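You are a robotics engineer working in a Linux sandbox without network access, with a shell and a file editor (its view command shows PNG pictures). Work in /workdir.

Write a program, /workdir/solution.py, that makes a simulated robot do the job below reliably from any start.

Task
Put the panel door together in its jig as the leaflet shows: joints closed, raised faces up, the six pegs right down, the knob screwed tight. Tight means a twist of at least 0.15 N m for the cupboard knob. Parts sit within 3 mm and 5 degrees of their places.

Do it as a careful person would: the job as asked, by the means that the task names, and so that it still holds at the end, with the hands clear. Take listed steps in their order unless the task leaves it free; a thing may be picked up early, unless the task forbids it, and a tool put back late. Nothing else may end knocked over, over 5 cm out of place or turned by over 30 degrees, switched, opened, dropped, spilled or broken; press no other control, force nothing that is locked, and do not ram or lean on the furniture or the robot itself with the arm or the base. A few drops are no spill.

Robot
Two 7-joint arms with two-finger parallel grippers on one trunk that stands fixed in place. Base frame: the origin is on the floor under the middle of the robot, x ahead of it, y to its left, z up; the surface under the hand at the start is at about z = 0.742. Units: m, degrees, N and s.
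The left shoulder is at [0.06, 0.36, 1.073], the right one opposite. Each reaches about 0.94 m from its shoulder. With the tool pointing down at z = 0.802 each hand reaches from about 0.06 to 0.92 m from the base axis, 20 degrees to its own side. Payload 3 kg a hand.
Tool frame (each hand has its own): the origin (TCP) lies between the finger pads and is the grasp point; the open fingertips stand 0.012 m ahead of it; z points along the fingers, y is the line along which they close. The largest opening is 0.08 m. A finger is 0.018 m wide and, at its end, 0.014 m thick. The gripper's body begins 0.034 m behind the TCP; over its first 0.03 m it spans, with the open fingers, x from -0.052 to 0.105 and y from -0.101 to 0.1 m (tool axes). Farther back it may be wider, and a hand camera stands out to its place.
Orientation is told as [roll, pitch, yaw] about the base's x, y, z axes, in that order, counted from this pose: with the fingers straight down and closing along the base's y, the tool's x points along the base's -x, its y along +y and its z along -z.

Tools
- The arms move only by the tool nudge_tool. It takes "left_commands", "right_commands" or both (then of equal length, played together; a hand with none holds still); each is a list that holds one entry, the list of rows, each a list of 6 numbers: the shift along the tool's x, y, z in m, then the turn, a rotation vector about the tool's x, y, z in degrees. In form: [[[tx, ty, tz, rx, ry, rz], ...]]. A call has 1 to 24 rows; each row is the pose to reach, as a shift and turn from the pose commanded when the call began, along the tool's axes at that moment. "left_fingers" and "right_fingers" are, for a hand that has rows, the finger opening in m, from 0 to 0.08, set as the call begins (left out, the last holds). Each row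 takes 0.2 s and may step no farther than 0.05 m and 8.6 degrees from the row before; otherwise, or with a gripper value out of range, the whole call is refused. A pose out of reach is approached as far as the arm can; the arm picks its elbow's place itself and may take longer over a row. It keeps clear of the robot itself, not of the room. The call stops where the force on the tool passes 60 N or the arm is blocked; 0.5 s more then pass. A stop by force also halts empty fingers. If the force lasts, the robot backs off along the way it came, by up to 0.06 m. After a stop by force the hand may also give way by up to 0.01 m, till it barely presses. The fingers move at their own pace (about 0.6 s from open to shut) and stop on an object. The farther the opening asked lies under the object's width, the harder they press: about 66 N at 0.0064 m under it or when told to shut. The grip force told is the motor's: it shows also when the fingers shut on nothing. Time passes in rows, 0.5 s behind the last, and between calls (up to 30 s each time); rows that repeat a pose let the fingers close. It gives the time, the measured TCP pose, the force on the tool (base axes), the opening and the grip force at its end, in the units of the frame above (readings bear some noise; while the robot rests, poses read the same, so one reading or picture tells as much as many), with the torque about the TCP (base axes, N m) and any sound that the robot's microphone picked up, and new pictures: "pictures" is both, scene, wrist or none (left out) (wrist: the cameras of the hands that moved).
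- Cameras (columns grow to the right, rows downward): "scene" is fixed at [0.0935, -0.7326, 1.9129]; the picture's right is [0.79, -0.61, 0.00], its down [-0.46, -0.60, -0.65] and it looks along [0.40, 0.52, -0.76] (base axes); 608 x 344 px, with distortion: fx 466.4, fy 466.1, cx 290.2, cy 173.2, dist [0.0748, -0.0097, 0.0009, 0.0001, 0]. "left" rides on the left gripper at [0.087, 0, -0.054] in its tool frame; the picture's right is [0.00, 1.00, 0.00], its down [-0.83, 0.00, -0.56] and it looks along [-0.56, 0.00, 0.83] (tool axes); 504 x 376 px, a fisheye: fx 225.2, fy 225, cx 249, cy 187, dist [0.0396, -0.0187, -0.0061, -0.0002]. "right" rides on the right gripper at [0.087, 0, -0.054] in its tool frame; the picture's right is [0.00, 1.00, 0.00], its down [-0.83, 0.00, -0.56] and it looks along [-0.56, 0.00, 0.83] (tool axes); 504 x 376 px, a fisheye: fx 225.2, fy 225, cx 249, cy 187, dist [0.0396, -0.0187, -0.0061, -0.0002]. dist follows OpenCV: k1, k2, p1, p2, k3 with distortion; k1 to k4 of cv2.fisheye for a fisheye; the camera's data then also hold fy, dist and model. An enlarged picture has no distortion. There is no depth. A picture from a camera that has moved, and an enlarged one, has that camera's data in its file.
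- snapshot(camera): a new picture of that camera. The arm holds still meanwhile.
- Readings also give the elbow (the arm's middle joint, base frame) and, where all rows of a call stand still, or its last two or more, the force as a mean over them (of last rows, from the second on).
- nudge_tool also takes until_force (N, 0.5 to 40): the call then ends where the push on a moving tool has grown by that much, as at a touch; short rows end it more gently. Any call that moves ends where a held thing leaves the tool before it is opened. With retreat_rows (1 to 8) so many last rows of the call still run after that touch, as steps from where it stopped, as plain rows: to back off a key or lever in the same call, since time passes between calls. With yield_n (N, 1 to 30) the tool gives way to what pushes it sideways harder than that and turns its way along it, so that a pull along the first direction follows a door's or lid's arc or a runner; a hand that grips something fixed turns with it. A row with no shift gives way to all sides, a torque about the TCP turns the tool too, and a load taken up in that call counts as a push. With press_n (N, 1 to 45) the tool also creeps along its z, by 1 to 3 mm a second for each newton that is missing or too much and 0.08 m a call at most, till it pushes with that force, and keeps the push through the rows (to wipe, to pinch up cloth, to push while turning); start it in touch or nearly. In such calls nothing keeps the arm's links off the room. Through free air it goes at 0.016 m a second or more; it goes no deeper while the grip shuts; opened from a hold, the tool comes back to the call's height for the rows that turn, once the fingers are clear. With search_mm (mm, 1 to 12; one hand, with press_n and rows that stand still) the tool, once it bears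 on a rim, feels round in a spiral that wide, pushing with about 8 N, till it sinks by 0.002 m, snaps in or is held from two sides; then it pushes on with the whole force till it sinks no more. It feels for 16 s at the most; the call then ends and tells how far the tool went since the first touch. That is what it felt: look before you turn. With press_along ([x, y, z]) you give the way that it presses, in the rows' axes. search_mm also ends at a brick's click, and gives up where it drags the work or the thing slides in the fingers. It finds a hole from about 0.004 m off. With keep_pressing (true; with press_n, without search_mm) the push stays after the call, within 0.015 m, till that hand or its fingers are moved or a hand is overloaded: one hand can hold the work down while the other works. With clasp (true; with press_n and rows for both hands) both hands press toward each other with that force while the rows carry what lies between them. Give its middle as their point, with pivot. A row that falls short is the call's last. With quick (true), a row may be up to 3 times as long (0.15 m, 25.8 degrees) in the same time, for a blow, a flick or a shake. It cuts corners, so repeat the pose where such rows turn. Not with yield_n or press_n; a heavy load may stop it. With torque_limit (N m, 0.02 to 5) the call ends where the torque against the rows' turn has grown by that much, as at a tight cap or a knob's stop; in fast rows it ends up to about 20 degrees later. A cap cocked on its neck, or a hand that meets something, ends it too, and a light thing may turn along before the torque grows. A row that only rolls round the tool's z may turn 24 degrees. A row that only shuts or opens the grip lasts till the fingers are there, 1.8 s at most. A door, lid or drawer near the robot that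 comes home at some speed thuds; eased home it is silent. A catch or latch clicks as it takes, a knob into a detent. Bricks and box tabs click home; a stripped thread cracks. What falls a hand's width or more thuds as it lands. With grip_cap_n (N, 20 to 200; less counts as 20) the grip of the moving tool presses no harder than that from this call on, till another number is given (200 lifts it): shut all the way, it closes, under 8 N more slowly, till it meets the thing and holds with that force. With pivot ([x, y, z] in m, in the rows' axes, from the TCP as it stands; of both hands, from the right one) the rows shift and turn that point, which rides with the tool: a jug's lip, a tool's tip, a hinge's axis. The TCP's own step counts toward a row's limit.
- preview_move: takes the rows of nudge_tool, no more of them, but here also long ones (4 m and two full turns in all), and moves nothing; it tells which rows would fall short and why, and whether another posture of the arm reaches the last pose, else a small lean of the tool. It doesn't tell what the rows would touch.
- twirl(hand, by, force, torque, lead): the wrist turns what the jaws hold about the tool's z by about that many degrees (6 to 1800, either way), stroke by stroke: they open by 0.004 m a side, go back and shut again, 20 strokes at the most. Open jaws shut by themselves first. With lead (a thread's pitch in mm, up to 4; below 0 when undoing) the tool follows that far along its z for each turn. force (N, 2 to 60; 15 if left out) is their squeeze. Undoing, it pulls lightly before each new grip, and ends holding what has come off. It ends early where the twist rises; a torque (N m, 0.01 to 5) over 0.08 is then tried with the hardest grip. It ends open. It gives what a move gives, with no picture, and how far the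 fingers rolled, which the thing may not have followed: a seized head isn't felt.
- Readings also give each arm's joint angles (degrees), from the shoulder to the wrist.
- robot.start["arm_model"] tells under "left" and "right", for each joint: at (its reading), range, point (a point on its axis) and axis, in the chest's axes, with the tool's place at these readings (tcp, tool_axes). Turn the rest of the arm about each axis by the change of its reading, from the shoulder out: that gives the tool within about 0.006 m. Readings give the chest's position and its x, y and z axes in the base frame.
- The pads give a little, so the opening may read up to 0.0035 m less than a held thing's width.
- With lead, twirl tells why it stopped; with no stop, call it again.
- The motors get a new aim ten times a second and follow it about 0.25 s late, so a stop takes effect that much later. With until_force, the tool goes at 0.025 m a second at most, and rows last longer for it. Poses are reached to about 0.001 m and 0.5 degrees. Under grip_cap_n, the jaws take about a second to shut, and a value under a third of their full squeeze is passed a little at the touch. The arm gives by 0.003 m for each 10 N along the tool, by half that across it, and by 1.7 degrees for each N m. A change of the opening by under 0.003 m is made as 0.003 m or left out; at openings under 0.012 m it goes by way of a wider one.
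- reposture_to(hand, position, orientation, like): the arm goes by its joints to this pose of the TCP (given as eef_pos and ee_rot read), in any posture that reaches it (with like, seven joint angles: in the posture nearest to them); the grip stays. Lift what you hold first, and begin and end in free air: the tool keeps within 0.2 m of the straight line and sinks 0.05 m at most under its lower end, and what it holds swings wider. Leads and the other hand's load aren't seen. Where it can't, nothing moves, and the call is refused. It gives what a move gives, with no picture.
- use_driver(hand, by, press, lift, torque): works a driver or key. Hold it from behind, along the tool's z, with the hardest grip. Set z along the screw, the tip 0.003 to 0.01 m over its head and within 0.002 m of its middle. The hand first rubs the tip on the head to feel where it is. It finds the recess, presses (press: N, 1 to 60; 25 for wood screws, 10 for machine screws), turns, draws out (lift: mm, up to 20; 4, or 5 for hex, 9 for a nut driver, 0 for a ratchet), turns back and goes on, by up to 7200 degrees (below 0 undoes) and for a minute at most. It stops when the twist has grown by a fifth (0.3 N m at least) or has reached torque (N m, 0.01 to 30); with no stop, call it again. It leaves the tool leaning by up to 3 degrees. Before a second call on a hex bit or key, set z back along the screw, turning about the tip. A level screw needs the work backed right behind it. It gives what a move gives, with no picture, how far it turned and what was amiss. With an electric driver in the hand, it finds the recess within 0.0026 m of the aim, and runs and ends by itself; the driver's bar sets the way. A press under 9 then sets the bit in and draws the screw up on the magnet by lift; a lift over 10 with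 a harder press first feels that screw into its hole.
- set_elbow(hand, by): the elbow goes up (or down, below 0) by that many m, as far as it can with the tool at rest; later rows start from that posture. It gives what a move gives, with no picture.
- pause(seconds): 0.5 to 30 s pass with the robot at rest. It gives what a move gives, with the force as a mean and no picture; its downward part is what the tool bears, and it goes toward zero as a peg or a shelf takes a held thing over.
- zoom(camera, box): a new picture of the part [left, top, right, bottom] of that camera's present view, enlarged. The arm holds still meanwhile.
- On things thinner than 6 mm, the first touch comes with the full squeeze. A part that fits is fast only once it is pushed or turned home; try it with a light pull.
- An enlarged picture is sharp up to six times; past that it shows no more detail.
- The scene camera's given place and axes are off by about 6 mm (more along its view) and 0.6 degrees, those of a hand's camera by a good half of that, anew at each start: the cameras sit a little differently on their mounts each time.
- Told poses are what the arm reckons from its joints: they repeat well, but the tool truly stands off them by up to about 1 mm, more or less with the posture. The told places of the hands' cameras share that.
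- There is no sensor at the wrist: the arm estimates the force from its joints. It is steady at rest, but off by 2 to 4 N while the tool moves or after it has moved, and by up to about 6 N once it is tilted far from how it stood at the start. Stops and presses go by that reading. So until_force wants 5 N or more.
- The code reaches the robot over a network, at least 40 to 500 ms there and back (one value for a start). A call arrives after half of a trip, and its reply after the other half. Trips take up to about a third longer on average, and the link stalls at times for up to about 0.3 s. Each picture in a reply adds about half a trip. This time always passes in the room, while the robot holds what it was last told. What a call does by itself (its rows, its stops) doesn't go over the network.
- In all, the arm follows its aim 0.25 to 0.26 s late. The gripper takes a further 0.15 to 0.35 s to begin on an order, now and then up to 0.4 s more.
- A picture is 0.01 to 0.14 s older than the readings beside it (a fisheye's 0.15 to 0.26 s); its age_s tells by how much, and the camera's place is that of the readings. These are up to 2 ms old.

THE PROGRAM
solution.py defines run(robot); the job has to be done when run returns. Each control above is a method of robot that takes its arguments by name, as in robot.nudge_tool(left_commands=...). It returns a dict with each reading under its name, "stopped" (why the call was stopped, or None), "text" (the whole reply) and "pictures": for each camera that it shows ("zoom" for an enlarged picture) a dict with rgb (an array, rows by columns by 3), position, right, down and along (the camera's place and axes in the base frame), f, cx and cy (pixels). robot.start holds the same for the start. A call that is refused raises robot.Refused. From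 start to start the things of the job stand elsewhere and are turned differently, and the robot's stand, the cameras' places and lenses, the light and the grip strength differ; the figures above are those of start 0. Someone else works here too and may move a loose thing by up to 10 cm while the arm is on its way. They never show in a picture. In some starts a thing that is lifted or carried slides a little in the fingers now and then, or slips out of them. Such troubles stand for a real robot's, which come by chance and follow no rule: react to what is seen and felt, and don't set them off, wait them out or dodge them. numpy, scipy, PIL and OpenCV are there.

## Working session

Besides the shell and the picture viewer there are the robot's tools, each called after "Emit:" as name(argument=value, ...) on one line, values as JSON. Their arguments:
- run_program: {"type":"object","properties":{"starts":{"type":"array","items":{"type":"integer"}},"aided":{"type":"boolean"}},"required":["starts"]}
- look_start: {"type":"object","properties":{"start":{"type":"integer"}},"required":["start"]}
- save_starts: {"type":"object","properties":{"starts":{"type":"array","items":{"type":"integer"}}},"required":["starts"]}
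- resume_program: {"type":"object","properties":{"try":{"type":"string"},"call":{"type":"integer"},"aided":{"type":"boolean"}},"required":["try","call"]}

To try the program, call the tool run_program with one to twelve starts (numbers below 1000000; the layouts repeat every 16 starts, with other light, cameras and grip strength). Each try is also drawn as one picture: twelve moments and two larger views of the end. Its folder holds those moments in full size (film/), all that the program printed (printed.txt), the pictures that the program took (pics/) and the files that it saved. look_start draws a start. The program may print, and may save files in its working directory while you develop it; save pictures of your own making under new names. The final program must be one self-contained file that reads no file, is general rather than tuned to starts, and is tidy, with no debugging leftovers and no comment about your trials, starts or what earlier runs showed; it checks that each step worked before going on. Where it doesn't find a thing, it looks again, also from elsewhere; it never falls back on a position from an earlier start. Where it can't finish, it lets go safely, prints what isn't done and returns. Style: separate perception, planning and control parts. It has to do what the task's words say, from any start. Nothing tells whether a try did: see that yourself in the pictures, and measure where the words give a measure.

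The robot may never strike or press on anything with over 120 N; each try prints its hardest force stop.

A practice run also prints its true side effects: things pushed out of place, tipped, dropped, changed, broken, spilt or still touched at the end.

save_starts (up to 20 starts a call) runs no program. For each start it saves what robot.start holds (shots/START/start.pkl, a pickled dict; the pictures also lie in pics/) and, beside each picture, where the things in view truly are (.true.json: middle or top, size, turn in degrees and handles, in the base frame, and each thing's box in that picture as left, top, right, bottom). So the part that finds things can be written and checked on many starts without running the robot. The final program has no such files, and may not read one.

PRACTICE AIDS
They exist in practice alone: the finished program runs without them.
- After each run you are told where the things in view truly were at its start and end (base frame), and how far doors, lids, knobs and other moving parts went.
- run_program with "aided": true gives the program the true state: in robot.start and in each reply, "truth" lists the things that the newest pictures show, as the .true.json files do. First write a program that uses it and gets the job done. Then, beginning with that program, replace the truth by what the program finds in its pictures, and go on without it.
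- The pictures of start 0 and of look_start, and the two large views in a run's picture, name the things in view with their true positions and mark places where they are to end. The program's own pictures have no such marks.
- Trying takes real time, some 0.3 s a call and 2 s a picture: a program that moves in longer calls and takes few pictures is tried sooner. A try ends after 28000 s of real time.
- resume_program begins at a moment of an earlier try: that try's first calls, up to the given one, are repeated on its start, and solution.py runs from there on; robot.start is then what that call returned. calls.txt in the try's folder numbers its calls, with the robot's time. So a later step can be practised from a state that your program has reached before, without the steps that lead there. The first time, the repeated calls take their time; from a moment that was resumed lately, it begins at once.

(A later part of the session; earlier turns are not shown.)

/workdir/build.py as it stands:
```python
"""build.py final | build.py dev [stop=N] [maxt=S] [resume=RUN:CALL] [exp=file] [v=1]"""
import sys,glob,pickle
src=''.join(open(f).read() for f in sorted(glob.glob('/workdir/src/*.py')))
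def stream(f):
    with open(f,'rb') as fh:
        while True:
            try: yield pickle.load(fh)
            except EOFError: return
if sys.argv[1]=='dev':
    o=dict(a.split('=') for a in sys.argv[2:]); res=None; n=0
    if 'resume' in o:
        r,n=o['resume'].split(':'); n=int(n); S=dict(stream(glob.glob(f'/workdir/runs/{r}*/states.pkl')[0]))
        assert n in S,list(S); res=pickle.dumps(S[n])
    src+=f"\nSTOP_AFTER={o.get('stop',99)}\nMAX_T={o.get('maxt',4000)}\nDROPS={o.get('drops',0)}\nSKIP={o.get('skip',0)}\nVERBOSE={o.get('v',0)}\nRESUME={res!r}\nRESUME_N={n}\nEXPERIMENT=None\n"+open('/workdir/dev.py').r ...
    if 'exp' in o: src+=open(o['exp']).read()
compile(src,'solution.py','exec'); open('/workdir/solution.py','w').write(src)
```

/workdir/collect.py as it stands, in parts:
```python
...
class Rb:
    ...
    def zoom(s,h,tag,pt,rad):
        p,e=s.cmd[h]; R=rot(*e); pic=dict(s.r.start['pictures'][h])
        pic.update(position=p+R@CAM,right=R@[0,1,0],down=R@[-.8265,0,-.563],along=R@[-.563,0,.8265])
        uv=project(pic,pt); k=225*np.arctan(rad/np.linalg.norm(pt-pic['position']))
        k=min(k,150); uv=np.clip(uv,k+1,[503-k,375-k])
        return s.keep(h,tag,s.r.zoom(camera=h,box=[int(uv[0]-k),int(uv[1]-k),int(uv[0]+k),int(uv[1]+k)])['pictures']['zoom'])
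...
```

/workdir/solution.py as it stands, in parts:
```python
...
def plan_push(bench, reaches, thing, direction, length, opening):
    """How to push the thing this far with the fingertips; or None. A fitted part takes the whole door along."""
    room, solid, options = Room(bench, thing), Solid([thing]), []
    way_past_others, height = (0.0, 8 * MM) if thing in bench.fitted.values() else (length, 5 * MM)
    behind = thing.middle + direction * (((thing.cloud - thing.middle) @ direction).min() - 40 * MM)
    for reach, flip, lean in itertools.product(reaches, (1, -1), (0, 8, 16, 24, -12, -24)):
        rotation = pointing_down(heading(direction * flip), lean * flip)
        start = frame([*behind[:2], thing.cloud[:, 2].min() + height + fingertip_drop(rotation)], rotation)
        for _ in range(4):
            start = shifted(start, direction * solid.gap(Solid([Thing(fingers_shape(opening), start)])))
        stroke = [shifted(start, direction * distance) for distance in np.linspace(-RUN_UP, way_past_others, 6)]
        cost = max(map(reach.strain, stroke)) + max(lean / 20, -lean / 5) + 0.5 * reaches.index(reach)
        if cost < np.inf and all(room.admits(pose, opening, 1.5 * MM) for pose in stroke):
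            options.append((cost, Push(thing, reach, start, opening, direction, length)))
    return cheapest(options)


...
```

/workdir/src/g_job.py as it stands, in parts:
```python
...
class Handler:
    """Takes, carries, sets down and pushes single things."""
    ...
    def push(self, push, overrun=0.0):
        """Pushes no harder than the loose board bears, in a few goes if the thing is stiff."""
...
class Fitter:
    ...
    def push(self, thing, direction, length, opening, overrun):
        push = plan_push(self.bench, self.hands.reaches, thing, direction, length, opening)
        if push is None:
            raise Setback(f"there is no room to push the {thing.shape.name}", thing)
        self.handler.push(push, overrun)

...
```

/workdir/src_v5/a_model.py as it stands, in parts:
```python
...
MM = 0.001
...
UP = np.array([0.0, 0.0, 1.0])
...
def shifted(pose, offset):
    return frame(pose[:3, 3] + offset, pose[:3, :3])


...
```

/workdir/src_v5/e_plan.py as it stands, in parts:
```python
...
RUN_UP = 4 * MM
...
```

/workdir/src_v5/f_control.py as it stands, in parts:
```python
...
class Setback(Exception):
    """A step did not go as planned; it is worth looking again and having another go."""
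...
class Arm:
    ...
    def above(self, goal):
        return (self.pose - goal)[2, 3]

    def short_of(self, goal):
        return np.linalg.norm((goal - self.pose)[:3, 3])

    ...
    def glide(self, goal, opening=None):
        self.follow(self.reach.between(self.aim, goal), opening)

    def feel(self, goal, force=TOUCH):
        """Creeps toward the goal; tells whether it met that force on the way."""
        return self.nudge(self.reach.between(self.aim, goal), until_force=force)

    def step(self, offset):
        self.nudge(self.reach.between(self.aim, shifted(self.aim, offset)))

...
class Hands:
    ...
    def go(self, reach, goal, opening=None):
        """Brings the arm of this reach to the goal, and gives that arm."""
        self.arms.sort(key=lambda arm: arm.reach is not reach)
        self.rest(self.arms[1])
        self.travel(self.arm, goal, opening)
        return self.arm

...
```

Emit:
run_program(starts=[150,154,148,151])

```text
start 150: the program ran to its end; ended at 1235 s after 665 calls; force stops 1, the hardest at 60 N; side effects: none; picture: runs/035_start150/film.png
truly, at the start (base frame, m): knob stile middle [0.385, 0.073, 0.758], turned 95.0 degrees; end rail middle [0.478, 0.559, 0.753], turned -83.0 degrees; lock rail middle [0.476, 0.483, 0.753], turned 88.0 degrees; end rail middle [0.429, 0.366, 0.753], turned -91.0 degrees; short raised panel middle [0.643, -0.092, 0.752], turned -87.0 degrees; short raised panel middle [0.542, -0.099, 0.752], turned -114.0 degrees; short muntin middle [0.521, 0.039, 0.753], turned 80.0 degrees; long raised panel middle [0.698, -0.212, 0.752], turned 23.0 degrees; long raised panel middle [0.543, -0.279, 0.752], turned -107.0 degrees; long muntin middle [0.424, -0.238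, 0.753], turned -87.0 degrees; drawbore peg middle [0.593, 0.479, 0.765], turned -87.0 degrees; drawbore peg middle [0.595, 0.437, 0.765], turned -87.0 degrees; drawbore peg middle [0.578, 0.372, 0.763], turned -91.0 degrees; drawbore peg middle [0.614, 0.581, 0.751], turned -99.0 degrees; drawbore peg middle [0.637, 0.439, 0.765], turned -87.0 degrees; drawbore peg middle [0.639, 0.397, 0.765], turned -87.0 degrees
truly, at the end (base frame, m): knob stile middle [0.507, 0.13, 0.758], turned -87.0 degrees; end rail middle [0.589, 0.004, 0.753], turned 93.0 degrees; lock rail middle [0.582, 0.154, 0.753], turned 93.0 degrees; end rail middle [0.577, 0.263, 0.753], turned -87.0 degrees; short raised panel middle [0.544, 0.209, 0.752], turned -87.0 degrees; short raised panel middle [0.615, 0.213, 0.752], turned -87.0 degrees; short muntin middle [0.579, 0.211, 0.753], turned 92.0 degrees; long raised panel middle [0.55, 0.076, 0.752], turned 93.0 degrees; long raised panel middle [0.621, 0.078, 0.752], turned -87.0 degrees; long muntin middle [0.586, 0.077, 0.753], turned -87.0 degrees; drawbore peg middle [0.507, 0.15, 0.763], turned -76.0 degrees; drawbore peg middle [0.514, 0.0, 0.763], turned -76.0 degrees; drawbore peg middle [0.662, 0.006, 0.763], turned -99.0 degrees; drawbore peg middle [0.502, 0.26, 0.763], turned -99.0 degrees; drawbore peg middle [0.651, 0.266, 0.763], turned -80.0 degrees; drawbore peg middle [0.655, 0.157, 0.763], turned -81.0 degrees
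Setback: the fingers did not close on the lock rail.
Setback: the end rail was not where it had been.
Setback: the long panel did not go home.
Setback: the long panel did not go home.
The door is together.
fitted 17 calls 665 sim 1235 real 1409

start 154: the program ran to its end; ended at 1084 s after 554 calls; force stops 1, the hardest at 60 N; side effects: none; picture: runs/035_start154/film.png
truly, at the start (base frame, m): knob stile middle [0.483, 0.051, 0.761], turned -91.0 degrees; end rail middle [0.675, 0.486, 0.756], turned 67.0 degrees; lock rail middle [0.561, 0.294, 0.756], turned -97.0 degrees; end rail middle [0.566, 0.149, 0.756], turned -167.0 degrees; short raised panel middle [0.726, -0.181, 0.755], turned -91.0 degrees; short raised panel middle [0.647, -0.186, 0.755], turned 79.0 degrees; short muntin middle [0.556, -0.139, 0.756], turned 86.0 degrees; long raised panel middle [0.769, -0.386, 0.755], turned -121.0 degrees; long raised panel middle [0.634, -0.313, 0.755], turned -91.0 degrees; long muntin middle [0.47, -0.348, 0.756], turned 75.0 degrees; drawbore peg middle [0.713, 0.393, 0.768], turned -91.0 degrees; drawbore peg middle [0.712, 0.351, 0.768], turned -91.0 degrees; drawbore peg middle [0.701, 0.272, 0.766], turned -112.0 degrees; drawbore peg middle [0.785, 0.385, 0.766], turned 51.0 degrees; drawbore peg middle [0.754, 0.35, 0.768], turned -91.0 degrees; drawbore peg middle [0.753, 0.308, 0.768], turned -91.0 degrees
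truly, at the end (base frame, m): knob stile middle [0.604, 0.048, 0.761], turned -91.0 degrees; end rail middle [0.678, -0.083, 0.756], turned 89.0 degrees; lock rail middle [0.681, 0.067, 0.756], turned -91.0 degrees; end rail middle [0.682, 0.177, 0.756], turned -91.0 degrees; short raised panel middle [0.645, 0.124, 0.755], turned -91.0 degrees; short raised panel middle [0.716, 0.124, 0.755], turned 89.0 degrees; short muntin middle [0.681, 0.124, 0.756], turned 89.0 degrees; long raised panel middle [0.644, -0.01, 0.755], turned -91.0 degrees; long raised panel middle [0.715, -0.01, 0.755], turned -91.0 degrees; long muntin middle [0.679, -0.01, 0.756], turned 89.0 degrees; drawbore peg middle [0.606, 0.068, 0.766], turned -80.0 degrees; drawbore peg middle [0.604, -0.082, 0.766], turned -80.0 degrees; drawbore peg middle [0.752, -0.084, 0.766], turned -124.0 degrees; drawbore peg middle [0.608, 0.178, 0.766], turned 56.0 degrees; drawbore peg middle [0.756, 0.177, 0.766], turned -102.0 degrees; drawbore peg middle [0.754, 0.067, 0.766], turned -96.0 degrees
Setback: the fingers did not close on the short muntin.
The door is together.
fitted 17 calls 554 sim 1084 real 1224

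start 148: the program ran to its end; ended at 1001 s after 584 calls; force stops 0; side effects: none; picture: runs/035_start148/film.png
truly, at the start (base frame, m): knob stile middle [0.405, 0.166, 0.768], turned -84.0 degrees; end rail middle [0.522, 0.603, 0.763], turned 76.0 degrees; lock rail middle [0.458, 0.402, 0.763], turned 98.0 degrees; end rail middle [0.53, 0.262, 0.763], turned 167.0 degrees; short raised panel middle [0.676, -0.034, 0.762], turned -84.0 degrees; short raised panel middle [0.609, -0.119, 0.762], turned -90.0 degrees; short muntin middle [0.491, 0.083, 0.763], turned 34.0 degrees; long raised panel middle [0.691, -0.167, 0.762], turned -84.0 degrees; long raised panel middle [0.605, -0.27, 0.76], turned -68.0 degrees; long muntin middle [0.445, -0.174, 0.763], turned -74.0 degrees; drawbore peg middle [0.59, 0.533, 0.775], turned -84.0 degrees; drawbore peg middle [0.594, 0.492, 0.775], turned -84.0 degrees; drawbore peg middle [0.595, 0.332, 0.773], turned 69.0 degrees; drawbore peg middle [0.631, 0.538, 0.775], turned -84.0 degrees; drawbore peg middle [0.636, 0.496, 0.775], turned -84.0 degrees; drawbore peg middle [0.65, 0.382, 0.773], turned -87.0 degrees
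truly, at the end (base frame, m): knob stile middle [0.526, 0.18, 0.768], turned -84.0 degrees; end rail middle [0.616, 0.059, 0.763], turned 96.0 degrees; lock rail middle [0.599, 0.208, 0.763], turned 96.0 degrees; end rail middle [0.587, 0.318, 0.763], turned -84.0 degrees; short raised panel middle [0.629, 0.269, 0.762], turned -84.0 degrees; short raised panel middle [0.558, 0.262, 0.762], turned -84.0 degrees; short muntin middle [0.593, 0.265, 0.763], turned 96.0 degrees; long raised panel middle [0.643, 0.136, 0.762], turned -84.0 degrees; long raised panel middle [0.572, 0.128, 0.762], turned -84.0 degrees; long muntin middle [0.608, 0.132, 0.763], turned -84.0 degrees; drawbore peg middle [0.525, 0.2, 0.773], turned -72.0 degrees; drawbore peg middle [0.542, 0.051, 0.773], turned -72.0 degrees; drawbore peg middle [0.673, 0.216, 0.773], turned 78.0 degrees; drawbore peg middle [0.513, 0.31, 0.773], turned -72.0 degrees; drawbore peg middle [0.66, 0.326, 0.773], turned -73.0 degrees; drawbore peg middle [0.689, 0.067, 0.773], turned -72.0 degrees
Setback: the fingers met something beside the long panel.
Setback: the long panel slipped out of the fingers.
The door is together.
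fitted 17 calls 584 sim 1001 real 1205

start 151: the program ran to its end; ended at 1151 s after 574 calls; force stops 0; side effects: none; picture: runs/035_start151/film.png
truly, at the start (base frame, m): knob stile middle [0.513, -0.029, 0.76], turned -76.0 degrees; end rail middle [0.748, 0.428, 0.755], turned 60.0 degrees; lock rail middle [0.56, 0.307, 0.755], turned -91.0 degrees; end rail middle [0.559, 0.235, 0.755], turned 89.0 degrees; short raised panel middle [0.708, -0.223, 0.754], turned -91.0 degrees; short raised panel middle [0.618, -0.222, 0.754], turned -91.0 degrees; short muntin middle [0.648, 0.031, 0.755], turned -100.0 degrees; long raised panel middle [0.761, -0.364, 0.754], turned -78.0 degrees; long raised panel middle [0.629, -0.4, 0.754], turned 91.0 degrees; long muntin middle [0.479, -0.407, 0.755], turned -33.0 degrees; drawbore peg middle [0.692, 0.35, 0.767], turned -91.0 degrees; drawbore peg middle [0.692, 0.308, 0.767], turned -91.0 degrees; drawbore peg middle [0.646, 0.168, 0.765], turned 123.0 degrees; drawbore peg middle [0.734, 0.349, 0.767], turned -91.0 degrees; drawbore peg middle [0.734, 0.307, 0.767], turned -91.0 degrees; drawbore peg middle [0.756, 0.225, 0.765], turned -12.0 degrees
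truly, at the end (base frame, m): knob stile middle [0.585, 0.006, 0.76], turned -91.0 degrees; end rail middle [0.659, -0.125, 0.755], turned 89.0 degrees; lock rail middle [0.661, 0.025, 0.755], turned -91.0 degrees; end rail middle [0.663, 0.135, 0.755], turned -91.0 degrees; short raised panel middle [0.627, 0.082, 0.754], turned -91.0 degrees; short raised panel middle [0.698, 0.081, 0.754], turned -91.0 degrees; short muntin middle [0.663, 0.081, 0.755], turned -91.0 degrees; long raised panel middle [0.624, -0.052, 0.754], turned -91.0 degrees; long raised panel middle [0.696, -0.053, 0.754], turned 89.0 degrees; long muntin middle [0.66, -0.053, 0.755], turned -91.0 degrees; drawbore peg middle [0.587, 0.026, 0.765], turned -80.0 degrees; drawbore peg middle [0.585, -0.124, 0.765], turned -79.0 degrees; drawbore peg middle [0.735, 0.024, 0.765], turned 123.0 degrees; drawbore peg middle [0.589, 0.136, 0.765], turned -80.0 degrees; drawbore peg middle [0.736, 0.133, 0.765], turned -102.0 degrees; drawbore peg middle [0.733, -0.126, 0.765], turned -34.0 degrees
The door is together.
fitted 17 calls 574 sim 1150 real 1289
```

```bash
cd /workdir && for s in 150 154; do echo == $s; grep -v joints runs/035_start$s/log.txt | grep -B6 -A5 "passed its" | cut -c1-330; done; for s in 150 154 148; do echo == $s; grep -v joints runs/035_start$s/log.txt | grep -B6 -A3 "SETBACK" | cut -c1-170; done
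```

```text
== 150
[451 768s]    refit knob stile@[-258.5  -50.4    0. ] yaw -177.3 tilt 0 s0.80 moved [-0.5  0.5  0. ] [ 0.  0. -0.]
[453 772s]    feel False left [0.  0.  0.8] F [ 1.3 -2.7 -1.3]
[458 787s]    feel False left [ 0.4  0.2 -0.7] F [-0.7  0.9  0.9]
[464 797s]    refit knob stile@[-166.5   -0.4    0. ] yaw -0.1 tilt 0 s0.90 moved [-0.5 -0.1  0. ] [ 0.   0.  -0.1]
[464 797s] PUSH_HOME knob stile@[-166.5   -0.4    0. ] yaw -0.1 tilt 0 s0.90 ->(-134,0)
[467 803s]    feel False left [-0.6  0.2  0. ] F [-0.4  1.2 -0.7]
[468 805s]     nudge_tool left  {'until_force': 7} F [-1.  -0.8 -1.2] stops so far: 1, the hardest at 60 N | stopped in row 1 (left hand): the force on the tool passed its limit at 60 N (the readings are from after the stop); the commanded pose is now the measured one
[468 805s]    feel True left [19.  -0.4 -1.3] F [-1.  -0.8 -1.2]
[469 806s]    feel True left [ 5.   0.4 -0.1] F [-0.3 -0.1 -0.7]
[470 807s]    feel False left [ 2.2 -0.1  0. ] F [-4.9 -0.2  1.5]
[475 812s]    refit end rail@[-58.8 130.    0. ] yaw 0.2 tilt 0 s0.54 moved [-0.7 -0.5  0. ] [0.  0.  0.3]
[475 812s]    refit lock rail@[-58.   19.7   0. ] yaw -0.0 tilt 0 s0.40 moved [0. 0. 0.] [0. 0. 0.]
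== 154
[275 467s]    refit short muntin@[-189.1 -286.     0. ] yaw -0.2 tilt 0 s0.87 moved [ 0.9 -0.   0. ] [ 0.   0.  -0.2]
[277 471s]    feel False left [ 0.3 -0.  -0.8] F [-1.8  1.4  2.3]
[281 479s]    feel False left [-0.8 -0.4 -1.4] F [-1.6 -0.2  2.1]
[286 486s]    refit short muntin@[-160.9   76.9    0. ] yaw -0.2 tilt 0 s0.84 moved [ 1.1 -0.1  0. ] [ 0.   0.  -0.2]
[286 486s] PUSH_HOME short muntin@[-160.9   76.9    0. ] yaw -0.2 tilt 0 s0.84 ->(-58,77)
[289 492s]    feel False left [0.4 0.1 0.3] F [-1.2  1.   2.2]
[290 496s]     nudge_tool right  {'until_force': 7} F [-2.   2.1  0.1] stops so far: 1, the hardest at 60 N | stopped in row 3 (right hand): the force on the tool passed its limit at 60 N (the readings are from after the stop); the commanded pose is now the measured one
[290 496s]    feel True left [31.7 -0.7  0.3] F [-2.   2.1  0.1]
[291 498s]    feel False left [1.  0.9 0.5] F [-2.8  1.6  0.2]
[296 502s]    refit short muntin@[-58.9  75.6   0. ] yaw 0.1 tilt 0 s0.71 moved [-0.4 -1.3  0. ] [0.  0.  0.2]
[296 502s] DONE short muntin@[-58.9  75.6   0. ] yaw 0.1 tilt 0 s0.71
[296 502s] LINE_UP short panel@[  -7.6 -228.     0. ] yaw 0.1 tilt 0 s0.85 ->(-94,77)
== 150
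[115 195s]    refit end rail@[-57.8 130.2   0. ] yaw -0.0 tilt 0 s0.71 moved [ 0.2 -0.2  0. ] [0.  0.  0.2]
[115 195s] DONE end rail@[-57.8 130.2   0. ] yaw -0.0 tilt 0 s0.71
[115 195s] LINE_UP lock rail@[-148.2  354.3    0. ] yaw 175.0 tilt 0 s0.87 ->(-58,20)
[115 195s]    plan ('left', [0.0, 0.0, 17.0], 'lean', 0, 'open', 58, 'goal', [-90.0, 20.0, 0.0])
[118 199s]    refit lock rail@[-148.5  353.9    0. ] yaw 175.0 tilt 0 s0.89 moved [-0.3 -0.4  0. ] [ 0.  0. -0.]
[120 203s]    feel False left [-0.5  0.  -0.6] F [-1.4 -0.1 -0.5]
[122 207s] SETBACK the fingers did not close on the lock rail
[125 210s] FIND AGAIN ['lock rail', 'knob']
[141 225s]    found lock rail@[-165.5  285.5    0. ] yaw 2.2 tilt 0 s0.85 
[186 309s]    found knob@[-280.9 -335.3    0. ] yaw -2.6 tilt 0 s0.75 
--
[217 364s]    feel False left [-0.2 -0.   0.4] F [-1.5  0.3  0.8]
[221 371s]    feel False left [-0.2 -0.  -0.5] F [-2.5 -0.1  5.8]
[223 374s] GROOVE end rail@[-142.2  430.2    0. ] yaw 4.8 tilt 0 s0.77
[227 384s]    refit end rail@[-142.2  430.2    0. ] yaw 4.8 tilt 0 s0.41 moved [0. 0. 0.] [0. 0. 0.]
[227 384s] FIND AGAIN ['end rail']
[239 396s]    found end rail@[-142.4  429.8    0. ] yaw 4.7 tilt 0 s0.76 groove?
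[239 396s] SETBACK the end rail was not where it had been
[240 399s] FIND AGAIN []
[240 399s] GROOVE end rail@[-142.4  429.8    0. ] yaw 4.7 tilt 0 s0.76
[243 404s]    refit end rail@[-142.4  429.8    0. ] yaw 4.7 tilt 0 s0.41 moved [0. 0. 0.] [0. 0. 0.]
--
[313 533s]    feel False left [ 0.2  0.  -0.3] F [ 1.  -1.7  0.9]
[314 534s]    feel True left [149.5   0.    0. ] F [ 1.   1.1 -0.2]
[315 537s]    feel True left [126.   -0.5  -0.2] F [ 1.3 -1.5  0.1]
[316 540s]    feel True left [65.2 -0.2 -0.8] F [ 0.9 -0.4 -0.6]
[321 545s]    refit end rail@[ -57.9 -130.2    0. ] yaw -179.6 tilt 0 s0.76 moved [-0.3 -0.8  0. ] [0.  0.  0.5]
[321 545s]    refit long panel@[-84.4 -57.4   0. ] yaw -0.1 tilt 0 s0.93 moved [ 2.3 -0.9  0. ] [ 0.   0.  -0.2]
[321 545s] SETBACK the long panel did not go home
[322 547s] FIND AGAIN []
[322 547s] PUSH_HOME long panel@[-84.4 -57.4   0. ] yaw -0.1 tilt 0 s0.93 ->(-22,-57)
[325 552s]    feel False left [-0.5 -0.5  0.1] F [ 0.1 -1.1  1.2]
--
[424 723s] PUSH_HOME long panel@[-174.1  -57.1    0. ] yaw -0.3 tilt 0 s0.91 ->(-94,-57)
[427 730s]    feel False left [ 0.4 -0.6 -0.1] F [ 0.6  0.1 -0.3]
[428 732s]    feel True left [50.7  0.2 -0.4] F [ 1.9 -0.5  0.3]
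[429 734s]    feel True left [36.4 -0.8 -0.6] F [ 0.3 -0.3  0.3]
[430 736s]    feel True left [9.8 1.2 1. ] F [ 0.1 -1.1 -0.1]
[435 740s]    refit long panel@[-100.1  -57.3    0. ] yaw -0.1 tilt 0 s0.81 moved [ 3.2 -0.1  0. ] [0.  0.  0.2]
[435 740s] SETBACK the long panel did not go home
[436 742s] FIND AGAIN []
[436 742s] PUSH_HOME long panel@[-100.1  -57.3    0. ] yaw -0.1 tilt 0 s0.81 ->(-94,-57)
[439 748s]    feel False left [-0.1  0.3  0.3] F [ 0.  -1.6  1.1]
== 154
[138 224s] DONE lock rail@[-57.9  19.8   0. ] yaw -180.0 tilt 0 s0.79
[138 224s] PARK short muntin@[-178.8 -189.     0. ] yaw -3.1 tilt 0 s0.77
[138 224s] MOVE short muntin@[-178.8 -189.     0. ] yaw -3.1 tilt 0 s0.77
[138 224s]    plan ('right', [0.0, 0.0, 17.0], 'lean', 0, 'open', 42, 'goal', [-190.0, -286.0, 0.0])
[144 237s]    refit short muntin@[-179.8 -188.9    0. ] yaw -3.1 tilt 0 s0.89 moved [-1.   0.1  0. ] [ 0.   0.  -0.1]
[146 242s]    feel False left [ 0.9 -0.4 -0.3] F [-1.7  0.8  2.3]
[148 245s] SETBACK the fingers did not close on the short muntin
[149 246s] FIND AGAIN ['short muntin']
[161 258s]    found short muntin@[-163.7  -94.3    0. ] yaw 14.8 tilt 0 s0.76 
[161 258s] PARK short muntin@[-163.7  -94.3    0. ] yaw 14.8 tilt 0 s0.76
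== 148
[309 490s]    refit short panel@[-92.8  74.3   0. ] yaw 0.4 tilt 0 s0.91 moved [ 1.2 -2.5  0. ] [ 0.   0.  -0.2]
[309 490s] DONE short panel@[-92.8  74.3   0. ] yaw 0.4 tilt 0 s0.91
[309 490s] LINE_UP long panel@[-106.  -453.5   -3.5] yaw 16.0 tilt 9 s0.60 ->(-94,-57)
[309 490s]    plan ('right', [0.0, 0.0, 15.0], 'lean', 0, 'open', 69, 'goal', [-175.0, -58.0, 0.0])
[312 495s]    refit long panel@[-104.1 -454.5   -3.5] yaw 15.2 tilt 9 s0.54 moved [ 1.9 -1.   0. ] [ 0.   0.  -0.8]
[314 499s]    feel True left [  1.1   0.2 -18. ] F [-0.5  0.2  1.6]
[314 499s] SETBACK the fingers met something beside the long panel
[315 500s] FIND AGAIN ['long panel']
[329 512s]    found long panel@[-149.8 -485.8   -5.9] yaw 5.0 tilt 7 s0.84 
[329 512s] LINE_UP long panel@[-149.8 -485.8   -5.9] yaw 5.0 tilt 7 s0.84 ->(-94,-57)
[329 512s]    plan ('right', [0.0, 0.0, 15.0], 'lean', 0, 'open', 69, 'goal', [-175.0, -58.0, 0.0])
[332 524s]    refit long panel@[-150.2 -485.9   -5.9] yaw 4.9 tilt 7 s0.77 moved [-0.4 -0.1  0. ] [-0.   0.  -0.1]
[334 527s]    feel False left [ 0.  -0.4 -0.2] F [ 0.9 -0.2  1.3]
[337 532s]     nudge_tool right  {} F [ 0.  -1.1  0.1] stopped in row 9 (right hand): the held thing left the tool; the commanded pose is now the measured one
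[337 532s] SETBACK the long panel slipped out of the fingers
[338 534s] FIND AGAIN ['long panel']
[350 543s]    found long panel@[-160.6 -297.3    0. ] yaw 3.0 tilt 0 s0.92 
[350 543s] LINE_UP long panel@[-160.6 -297.3    0. ] yaw 3.0 tilt 0 s0.92 ->(-94,-57)
```

```bash
cd /workdir && grep -H "passed its" runs/*/log.txt | sed -E 's/stops so far[^|]*\|//; s/\(the readings.*//' | cut -c6-230; echo; for f in runs/03[035]*/log.txt; do echo -n "$f "; awk '/PUSH_HOME/{p=1;n++;next} /refit|DONE/{p=0} p&&/feel True/{gsub(/\[/," ");if ($6+0>6) k++} END{print n" pushes", k+0" early stops"}' $f; done
```

```text
016_start37/log.txt:[449 692s]     nudge_tool right  {'until_force': 9.0} F [ 0.2 -0.1  0.6]  stopped in row 1 (right hand): the force on the tool passed its limit at 60 N 
017_start54/log.txt:[393 627s]     nudge_tool left  {'until_force': 7} F [-0.2 -0.6 -0.9]  stopped in row 1 (left hand): the force on the tool passed its limit at 60 N 
017_start54/log.txt:[395 630s]     nudge_tool left  {'until_force': 9} F [ 0.1 -1.  -1.1]  stopped in row 1 (left hand): the force on the tool passed its limit at 60 N 
017_start58/log.txt:[293 596s]     nudge_tool right  {'until_force': 7} F [-2.1  0.1  2.8]  stopped in row 1 (right hand): the force on the tool passed its limit at 60 N 
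017_start58/log.txt:[385 772s]     nudge_tool right  {'until_force': 8} F [ 0.7  1.5 -0.6]  stopped in row 1 (right hand): the force on the tool passed its limit at 60 N 
020_start64/log.txt:[289 452s]     nudge_tool left  {'until_force': 9.0} F [0.  0.2 1.1]  stopped in row 1 (left hand): the force on the tool passed its limit at 60 N 
020_start64/log.txt:[543 809s]     nudge_tool left  {'left_fingers': 0.0} F [ 2.5 -0.9  2.3]  stopped in row 1 (left hand): the force on the tool passed its limit at 60 N 
021_start84/log.txt:[393 639s]     nudge_tool left  {'left_fingers': 0.0} F [ 0.9 -3.1  3.7]  stopped in row 1 (left hand): the force on the tool passed its limit at 389 N 
021_start86/log.txt:[279 461s]     nudge_tool right  {'until_force': 8} F [0.  1.8 1. ]  stopped in row 1 (right hand): the force on the tool passed its limit at 60 N 
021_start86/log.txt:[402 659s]     nudge_tool left  {'until_force': 9.0} F [-1.3  0.5  2.2]  stopped in row 1 (left hand): the force on the tool passed its limit at 60 N 
021_start95/log.txt:[512 845s]     nudge_tool left  {'left_fingers': 0.0} F [-1.3  2.1  1.3]  stopped in row 1 (left hand): the force on the tool passed its limit at 60 N 
030_start119/log.txt:[455 752s]     nudge_tool right  {'until_force': 7} F [ 0.3 -0.7  0.9]  stopped in row 1 (right hand): the force on the tool passed its limit at 60 N 
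035_start150/log.txt:[468 805s]     nudge_tool left  {'until_force': 7} F [-1.  -0.8 -1.2]  stopped in row 1 (left hand): the force on the tool passed its limit at 60 N 
035_start154/log.txt:[290 496s]     nudge_tool right  {'until_force': 7} F [-2.   2.1  0.1]  stopped in row 3 (right hand): the force on the tool passed its limit at 60 N 

runs/030_start113/log.txt 10 pushes 1 early stops
runs/030_start114/log.txt 12 pushes 0 early stops
runs/030_start115/log.txt 11 pushes 0 early stops
runs/030_start119/log.txt 12 pushes 6 early stops
runs/030_start121/log.txt 2 pushes 0 early stops
runs/030_start127/log.txt 7 pushes 0 early stops
runs/030_start98/log.txt 10 pushes 1 early stops
runs/030_start99/log.txt 10 pushes 1 early stops
runs/033_start128/log.txt 10 pushes 0 early stops
runs/033_start132/log.txt 10 pushes 0 early stops
runs/033_start133/log.txt 10 pushes 0 early stops
runs/033_start134/log.txt 11 pushes 3 early stops
runs/033_start136/log.txt 10 pushes 0 early stops
runs/033_start138/log.txt 10 pushes 0 early stops
runs/033_start139/log.txt 10 pushes 0 early stops
runs/033_start140/log.txt 2 pushes 0 early stops
runs/033_start141/log.txt 10 pushes 0 early stops
runs/033_start143/log.txt 10 pushes 0 early stops
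runs/035_start148/log.txt 10 pushes 1 early stops
runs/035_start150/log.txt 12 pushes 9 early stops
runs/035_start151/log.txt 10 pushes 1 early stops
runs/035_start154/log.txt 10 pushes 1 early stops
```

```bash
cd /workdir && grep -E "PUSH_HOME|feel True" runs/035_start150/log.txt | awk -F'[][ ]' '$2<=480' | cut -c1-110; cat > x2.py <<'EOF'

def _push(self, push, overrun=0.0):
    behind, end = (shifted(push.start, push.direction * distance + UP * rise * MM) for distance, rise in ((-RUN_UP, -2), (push.length + overrun, 2)))
    arm = self.hands.go(push.reach, shifted(behind, UP * 45 * MM), push.opening)
    arm.glide(shifted(behind, UP * 25 * MM))
    if arm.feel(behind) and arm.above(behind) > 3 * MM:
        raise Setback(f"the fingers met something behind the {push.thing.shape.name}", push.thing)
    for force in (7, 8, 9):
        if not arm.feel(end, force) or arm.short_of(end) < overrun + MM:
            break
    travelled = (arm.pose - push.start)[:3, 3] @ push.direction
    push.thing.pose = shifted(push.thing.pose, push.direction * np.clip(travelled, 0, push.length))
    arm.step(-push.direction * 6 * MM)
    arm.step(UP * 50 * MM)
Handler.push = _push
EOF
```

```text
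[97 171s]    feel True left [ 0.4 -0.8 -1.2] F [-0.6  0.4 -0.1]
[104 179s] PUSH_HOME end rail@[-90.1 130.4   0. ] yaw -0.2 tilt 0 s0.87 ->(-58,130)
[108 188s]    feel True left [ 1.6 -0.2  0.2] F [-1.2  0.2 -0.2]
[201 338s] PUSH_HOME lock rail@[-89.8  19.9   0. ] yaw 0.2 tilt 0 s0.88 ->(-58,20)
[261 439s] PUSH_HOME end rail@[ -89.2 -129.5    0. ] yaw 179.7 tilt 0 s0.86 ->(-58,-130)
[265 447s]    feel True left [ 1.9  0.1 -0.2] F [-1.2  0.6 -0.7]
[287 484s] PUSH_HOME short panel@[-174.5   78.1    0. ] yaw -0.3 tilt 0 s0.92 ->(-22,77)
[310 527s] PUSH_HOME long panel@[-173.8  -56.5    0. ] yaw 0.1 tilt 0 s0.91 ->(-22,-57)
[314 534s]    feel True left [149.5   0.    0. ] F [ 1.   1.1 -0.2]
[315 537s]    feel True left [126.   -0.5  -0.2] F [ 1.3 -1.5  0.1]
[316 540s]    feel True left [65.2 -0.2 -0.8] F [ 0.9 -0.4 -0.6]
[322 547s] PUSH_HOME long panel@[-84.4 -57.4   0. ] yaw -0.1 tilt 0 s0.93 ->(-22,-57)
[326 554s]    feel True left [55.9  0.3  0.4] F [ 0.6 -0.3  0. ]
[327 556s]    feel True left [13.2 -0.4 -0.8] F [ 0.6 -1.5 -0.1]
[345 588s]    feel True left [ 0.4 -0.5 -1.3] F [ 0.6 -1.1  0. ]
[352 598s] PUSH_HOME short muntin@[-162.5   77.2    0. ] yaw -0.0 tilt 0 s0.87 ->(-58,77)
[378 644s] PUSH_HOME long muntin@[-162.1  -58.1    0. ] yaw 0.2 tilt 0 s0.84 ->(-58,-57)
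[401 684s] PUSH_HOME short panel@[-174.2   78.     0. ] yaw -0.0 tilt 0 s0.92 ->(-94,77)
[424 723s] PUSH_HOME long panel@[-174.1  -57.1    0. ] yaw -0.3 tilt 0 s0.91 ->(-94,-57)
[428 732s]    feel True left [50.7  0.2 -0.4] F [ 1.9 -0.5  0.3]
[429 734s]    feel True left [36.4 -0.8 -0.6] F [ 0.3 -0.3  0.3]
[430 736s]    feel True left [9.8 1.2 1. ] F [ 0.1 -1.1 -0.1]
[436 742s] PUSH_HOME long panel@[-100.1  -57.3    0. ] yaw -0.1 tilt 0 s0.81 ->(-94,-57)
[464 797s] PUSH_HOME knob stile@[-166.5   -0.4    0. ] yaw -0.1 tilt 0 s0.90 ->(-134,0)
[468 805s]    feel True left [19.  -0.4 -1.3] F [-1.  -0.8 -1.2]
[469 806s]    feel True left [ 5.   0.4 -0.1] F [-0.3 -0.1 -0.7]
```

```bash
cd /workdir && python build.py dev resume=035_start150:310 stop=10 exp=x2.py
```

```text
(no output)
```

Emit:
resume_program(try="035_start150", call=310)

```text
start 150: the program ran to its end; ended at 799 s after 155 calls; force stops 0; side effects: none; picture: runs/036_start150/film.png
truly, at the start (base frame, m): knob stile middle [0.385, 0.073, 0.758], turned 95.0 degrees; end rail middle [0.478, 0.559, 0.753], turned -83.0 degrees; lock rail middle [0.476, 0.483, 0.753], turned 88.0 degrees; end rail middle [0.429, 0.366, 0.753], turned -91.0 degrees; short raised panel middle [0.643, -0.092, 0.752], turned -87.0 degrees; short raised panel middle [0.542, -0.099, 0.752], turned -114.0 degrees; short muntin middle [0.521, 0.039, 0.753], turned 80.0 degrees; long raised panel middle [0.698, -0.212, 0.752], turned 23.0 degrees; long raised panel middle [0.543, -0.279, 0.752], turned -107.0 degrees; long muntin middle [0.424, -0.238, 0.753], turned -87.0 degrees; drawbore peg middle [0.593, 0.479, 0.765], turned -87.0 degrees; drawbore peg middle [0.595, 0.437, 0.765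], turned -87.0 degrees; drawbore peg middle [0.578, 0.372, 0.763], turned -91.0 degrees; drawbore peg middle [0.614, 0.581, 0.751], turned -99.0 degrees; drawbore peg middle [0.637, 0.439, 0.765], turned -87.0 degrees; drawbore peg middle [0.639, 0.397, 0.765], turned -87.0 degrees
truly, at the end (base frame, m): knob stile middle [0.507, 0.13, 0.758], turned -87.0 degrees; end rail middle [0.589, 0.004, 0.753], turned 93.0 degrees; lock rail middle [0.582, 0.154, 0.753], turned 93.0 degrees; end rail middle [0.577, 0.264, 0.753], turned -87.0 degrees; short raised panel middle [0.544, 0.209, 0.752], turned -87.0 degrees; short raised panel middle [0.615, 0.213, 0.752], turned -87.0 degrees; short muntin middle [0.579, 0.211, 0.753], turned 93.0 degrees; long raised panel middle [0.549, 0.075, 0.752], turned 93.0 degrees; long raised panel middle [0.622, 0.078, 0.752], turned -87.0 degrees; long muntin middle [0.586, 0.076, 0.753], turned -87.0 degrees; drawbore peg middle [0.593, 0.479, 0.765], turned -87.0 degrees; drawbore peg middle [0.595, 0.437, 0.765], turned -87.0 degrees; drawbore peg middle [0.578, 0.372, 0.763], turned -91.0 degrees; drawbore peg middle [0.614, 0.581, 0.751], turned -99.0 degrees; drawbore peg middle [0.637, 0.439, 0.765], turned -87.0 degrees; drawbore peg middle [0.639, 0.397, 0.765], turned -87.0 degrees
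Setback: the long panel did not go home.
stopped early
fitted 10 calls 465 sim 798 real 279
```

```bash
cd /workdir && d=$(ls -d runs/* | tail -1); echo $d; grep -E "PUSH_HOME|feel True|SETB|passed" $d/log.txt | cut -c1-110
```

```text
runs/036_start150
[311 0s] PUSH_HOME long panel@[-173.8  -56.5    0. ] yaw 0.1 tilt 0 s0.00 ->(-22,-57)
[315 537s]    feel True left [118.5   0.5   2.9] F [ 1.6 -1.2  0.3]
[316 539s]    feel True left [91.3  0.8  1.1] F [ 0.9 -0.2  0.5]
[317 541s]    feel True left [70.3 -0.1  0.9] F [ 0.3  0.8 -0.3]
[322 546s] SETBACK the long panel did not go home
[323 547s] PUSH_HOME long panel@[-87.9 -56.6   0. ] yaw -0.4 tilt 0 s0.93 ->(-22,-57)
[327 556s]    feel True left [23.   0.4  1.9] F [0.8 0.2 0.1]
[345 588s]    feel True left [-0.4 -0.1 -1.4] F [ 0.  -1.1 -0.6]
[352 598s] PUSH_HOME short muntin@[-162.2   77.3    0. ] yaw 0.2 tilt 0 s0.86 ->(-58,77)
[371 634s]    feel True left [-0.7  0.7 -1.3] F [0.1 0.5 0.5]
[378 644s] PUSH_HOME long muntin@[-161.4  -56.7    0. ] yaw -0.0 tilt 0 s0.86 ->(-58,-57)
[403 686s] PUSH_HOME short panel@[-174.9   78.7    0. ] yaw -0.0 tilt 0 s0.92 ->(-94,77)
[426 725s] PUSH_HOME long panel@[-174.3  -56.9    0. ] yaw 0.1 tilt 0 s0.92 ->(-94,-57)
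[454 783s] PUSH_HOME knob stile@[-166.    -0.2    0. ] yaw -0.1 tilt 0 s0.90 ->(-134,0)
[458 791s]    feel True left [29.8  0.3  2.8] F [-0.7 -0.3 -0.9]
[459 793s]    feel True left [10.2 -0.5  0.9] F [-0.5 -0.5 -1. ]
```

```bash
cd /workdir && python build.py dev resume=035_start150:310 stop=10 && sed -i 's/(1, -1), (0, 8, 16, 24, -12, -24))/(1, -1), (8, 16, 24, -12, -24))/' solution.py && grep -c "(8, 16, 24, -12, -24)" solution.py
```

```text
1
```

Emit:
resume_program(try="035_start150", call=310)

```text
start 150: the program ran to its end; ended at 783 s after 141 calls; force stops 0; side effects: none; picture: runs/037_start150/film.png
truly, at the start (base frame, m): knob stile middle [0.385, 0.073, 0.758], turned 95.0 degrees; end rail middle [0.478, 0.559, 0.753], turned -83.0 degrees; lock rail middle [0.476, 0.483, 0.753], turned 88.0 degrees; end rail middle [0.429, 0.366, 0.753], turned -91.0 degrees; short raised panel middle [0.643, -0.092, 0.752], turned -87.0 degrees; short raised panel middle [0.542, -0.099, 0.752], turned -114.0 degrees; short muntin middle [0.521, 0.039, 0.753], turned 80.0 degrees; long raised panel middle [0.698, -0.212, 0.752], turned 23.0 degrees; long raised panel middle [0.543, -0.279, 0.752], turned -107.0 degrees; long muntin middle [0.424, -0.238, 0.753], turned -87.0 degrees; drawbore peg middle [0.593, 0.479, 0.765], turned -87.0 degrees; drawbore peg middle [0.595, 0.437, 0.765], turned -87.0 degrees; drawbore peg middle [0.578, 0.372, 0.763], turned -91.0 degrees; drawbore peg middle [0.614, 0.581, 0.751], turned -99.0 degrees; drawbore peg middle [0.637, 0.439, 0.765], turned -87.0 degrees; drawbore peg middle [0.639, 0.397, 0.765], turned -87.0 degrees
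truly, at the end (base frame, m): knob stile middle [0.507, 0.131, 0.758], turned -87.0 degrees; end rail middle [0.589, 0.004, 0.753], turned 93.0 degrees; lock rail middle [0.582, 0.154, 0.753], turned 93.0 degrees; end rail middle [0.577, 0.264, 0.753], turned -87.0 degrees; short raised panel middle [0.543, 0.209, 0.752], turned -87.0 degrees; short raised panel middle [0.615, 0.213, 0.752], turned -87.0 degrees; short muntin middle [0.579, 0.21, 0.753], turned 93.0 degrees; long raised panel middle [0.549, 0.075, 0.752], turned 93.0 degrees; long raised panel middle [0.621, 0.078, 0.752], turned -88.0 degrees; long muntin middle [0.585, 0.077, 0.753], turned -88.0 degrees; drawbore peg middle [0.593, 0.479, 0.765], turned -87.0 degrees; drawbore peg middle [0.595, 0.437, 0.765], turned -87.0 degrees; drawbore peg middle [0.578, 0.372, 0.763], turned -91.0 degrees; drawbore peg middle [0.614, 0.581, 0.751], turned -99.0 degrees; drawbore peg middle [0.637, 0.439, 0.765], turned -87.0 degrees; drawbore peg middle [0.639, 0.397, 0.765], turned -87.0 degrees
stopped early
fitted 10 calls 451 sim 782 real 269
```

```bash
cd /workdir && d=$(ls -d runs/* | tail -1); echo $d; grep -E "PUSH_HOME|feel True|SETB|passed" $d/log.txt | cut -c1-110
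```

```text
runs/037_start150
[311 0s] PUSH_HOME long panel@[-173.8  -56.5    0. ] yaw 0.1 tilt 0 s0.00 ->(-22,-57)
[332 572s]    feel True left [-0.1 -0.6 -1.3] F [0.  0.  0.3]
[339 581s] PUSH_HOME short muntin@[-162.    77.2    0. ] yaw -0.1 tilt 0 s0.87 ->(-58,77)
[343 589s]    feel True left [97.2 -0.4  0. ] F [ 0.6 -0.1  0. ]
[344 592s]    feel True left [47.3 -0.3 -0.1] F [ 1.2 -0.1  0. ]
[367 630s] PUSH_HOME long muntin@[-161.9  -55.9    0. ] yaw -0.5 tilt 0 s0.85 ->(-58,-57)
[392 673s] PUSH_HOME short panel@[-174.4   77.6    0. ] yaw -0.0 tilt 0 s0.91 ->(-94,77)
[410 705s]    feel True left [-0.9 -0.3 -1.7] F [ 0.1 -0.2  1.6]
[415 712s] PUSH_HOME long panel@[-173.5  -56.4    0. ] yaw -0.5 tilt 0 s0.91 ->(-94,-57)
[441 768s] PUSH_HOME knob stile@[-166.7    1.     0. ] yaw 0.2 tilt 0 s0.90 ->(-134,0)
[445 776s]    feel True left [23.5 -0.1  0.1] F [-0.4 -0.6 -0.5]
```

```bash
cd /workdir && cp final_034.py solution.py && cat > wides.py <<'EOF'
import glob,sys
from PIL import Image,ImageDraw
d=glob.glob(f'runs/{sys.argv[1]}*')[0]; lo,hi,step=map(int,sys.argv[2:5])
fs=[f for f in sorted(glob.glob(d+'/pics/*zoom.png')) if lo<=int(f.split('/')[-1].split('_')[0])<=hi][::step]
S=200; C=8; W=Image.new('RGB',(C*S,S*((len(fs)+C-1)//C)))
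for i,f in enumerate(fs):
    im=Image.open(f).convert('RGB').rotate(180).resize((S,S),Image.LANCZOS).point(lambda v:min(255,int(v*float(sys.argv[5])))); ImageDraw.Draw(im).text((4,4),f.split('/')[-1][:4],fill=(255,255,0))
    W.paste(im,(S*(i%C),S*(i//C)))
W.save('pics/ends.png'); print(len(fs))
EOF
python wides.py 034_start148 440 690 1 1.7
```

```text
35
```

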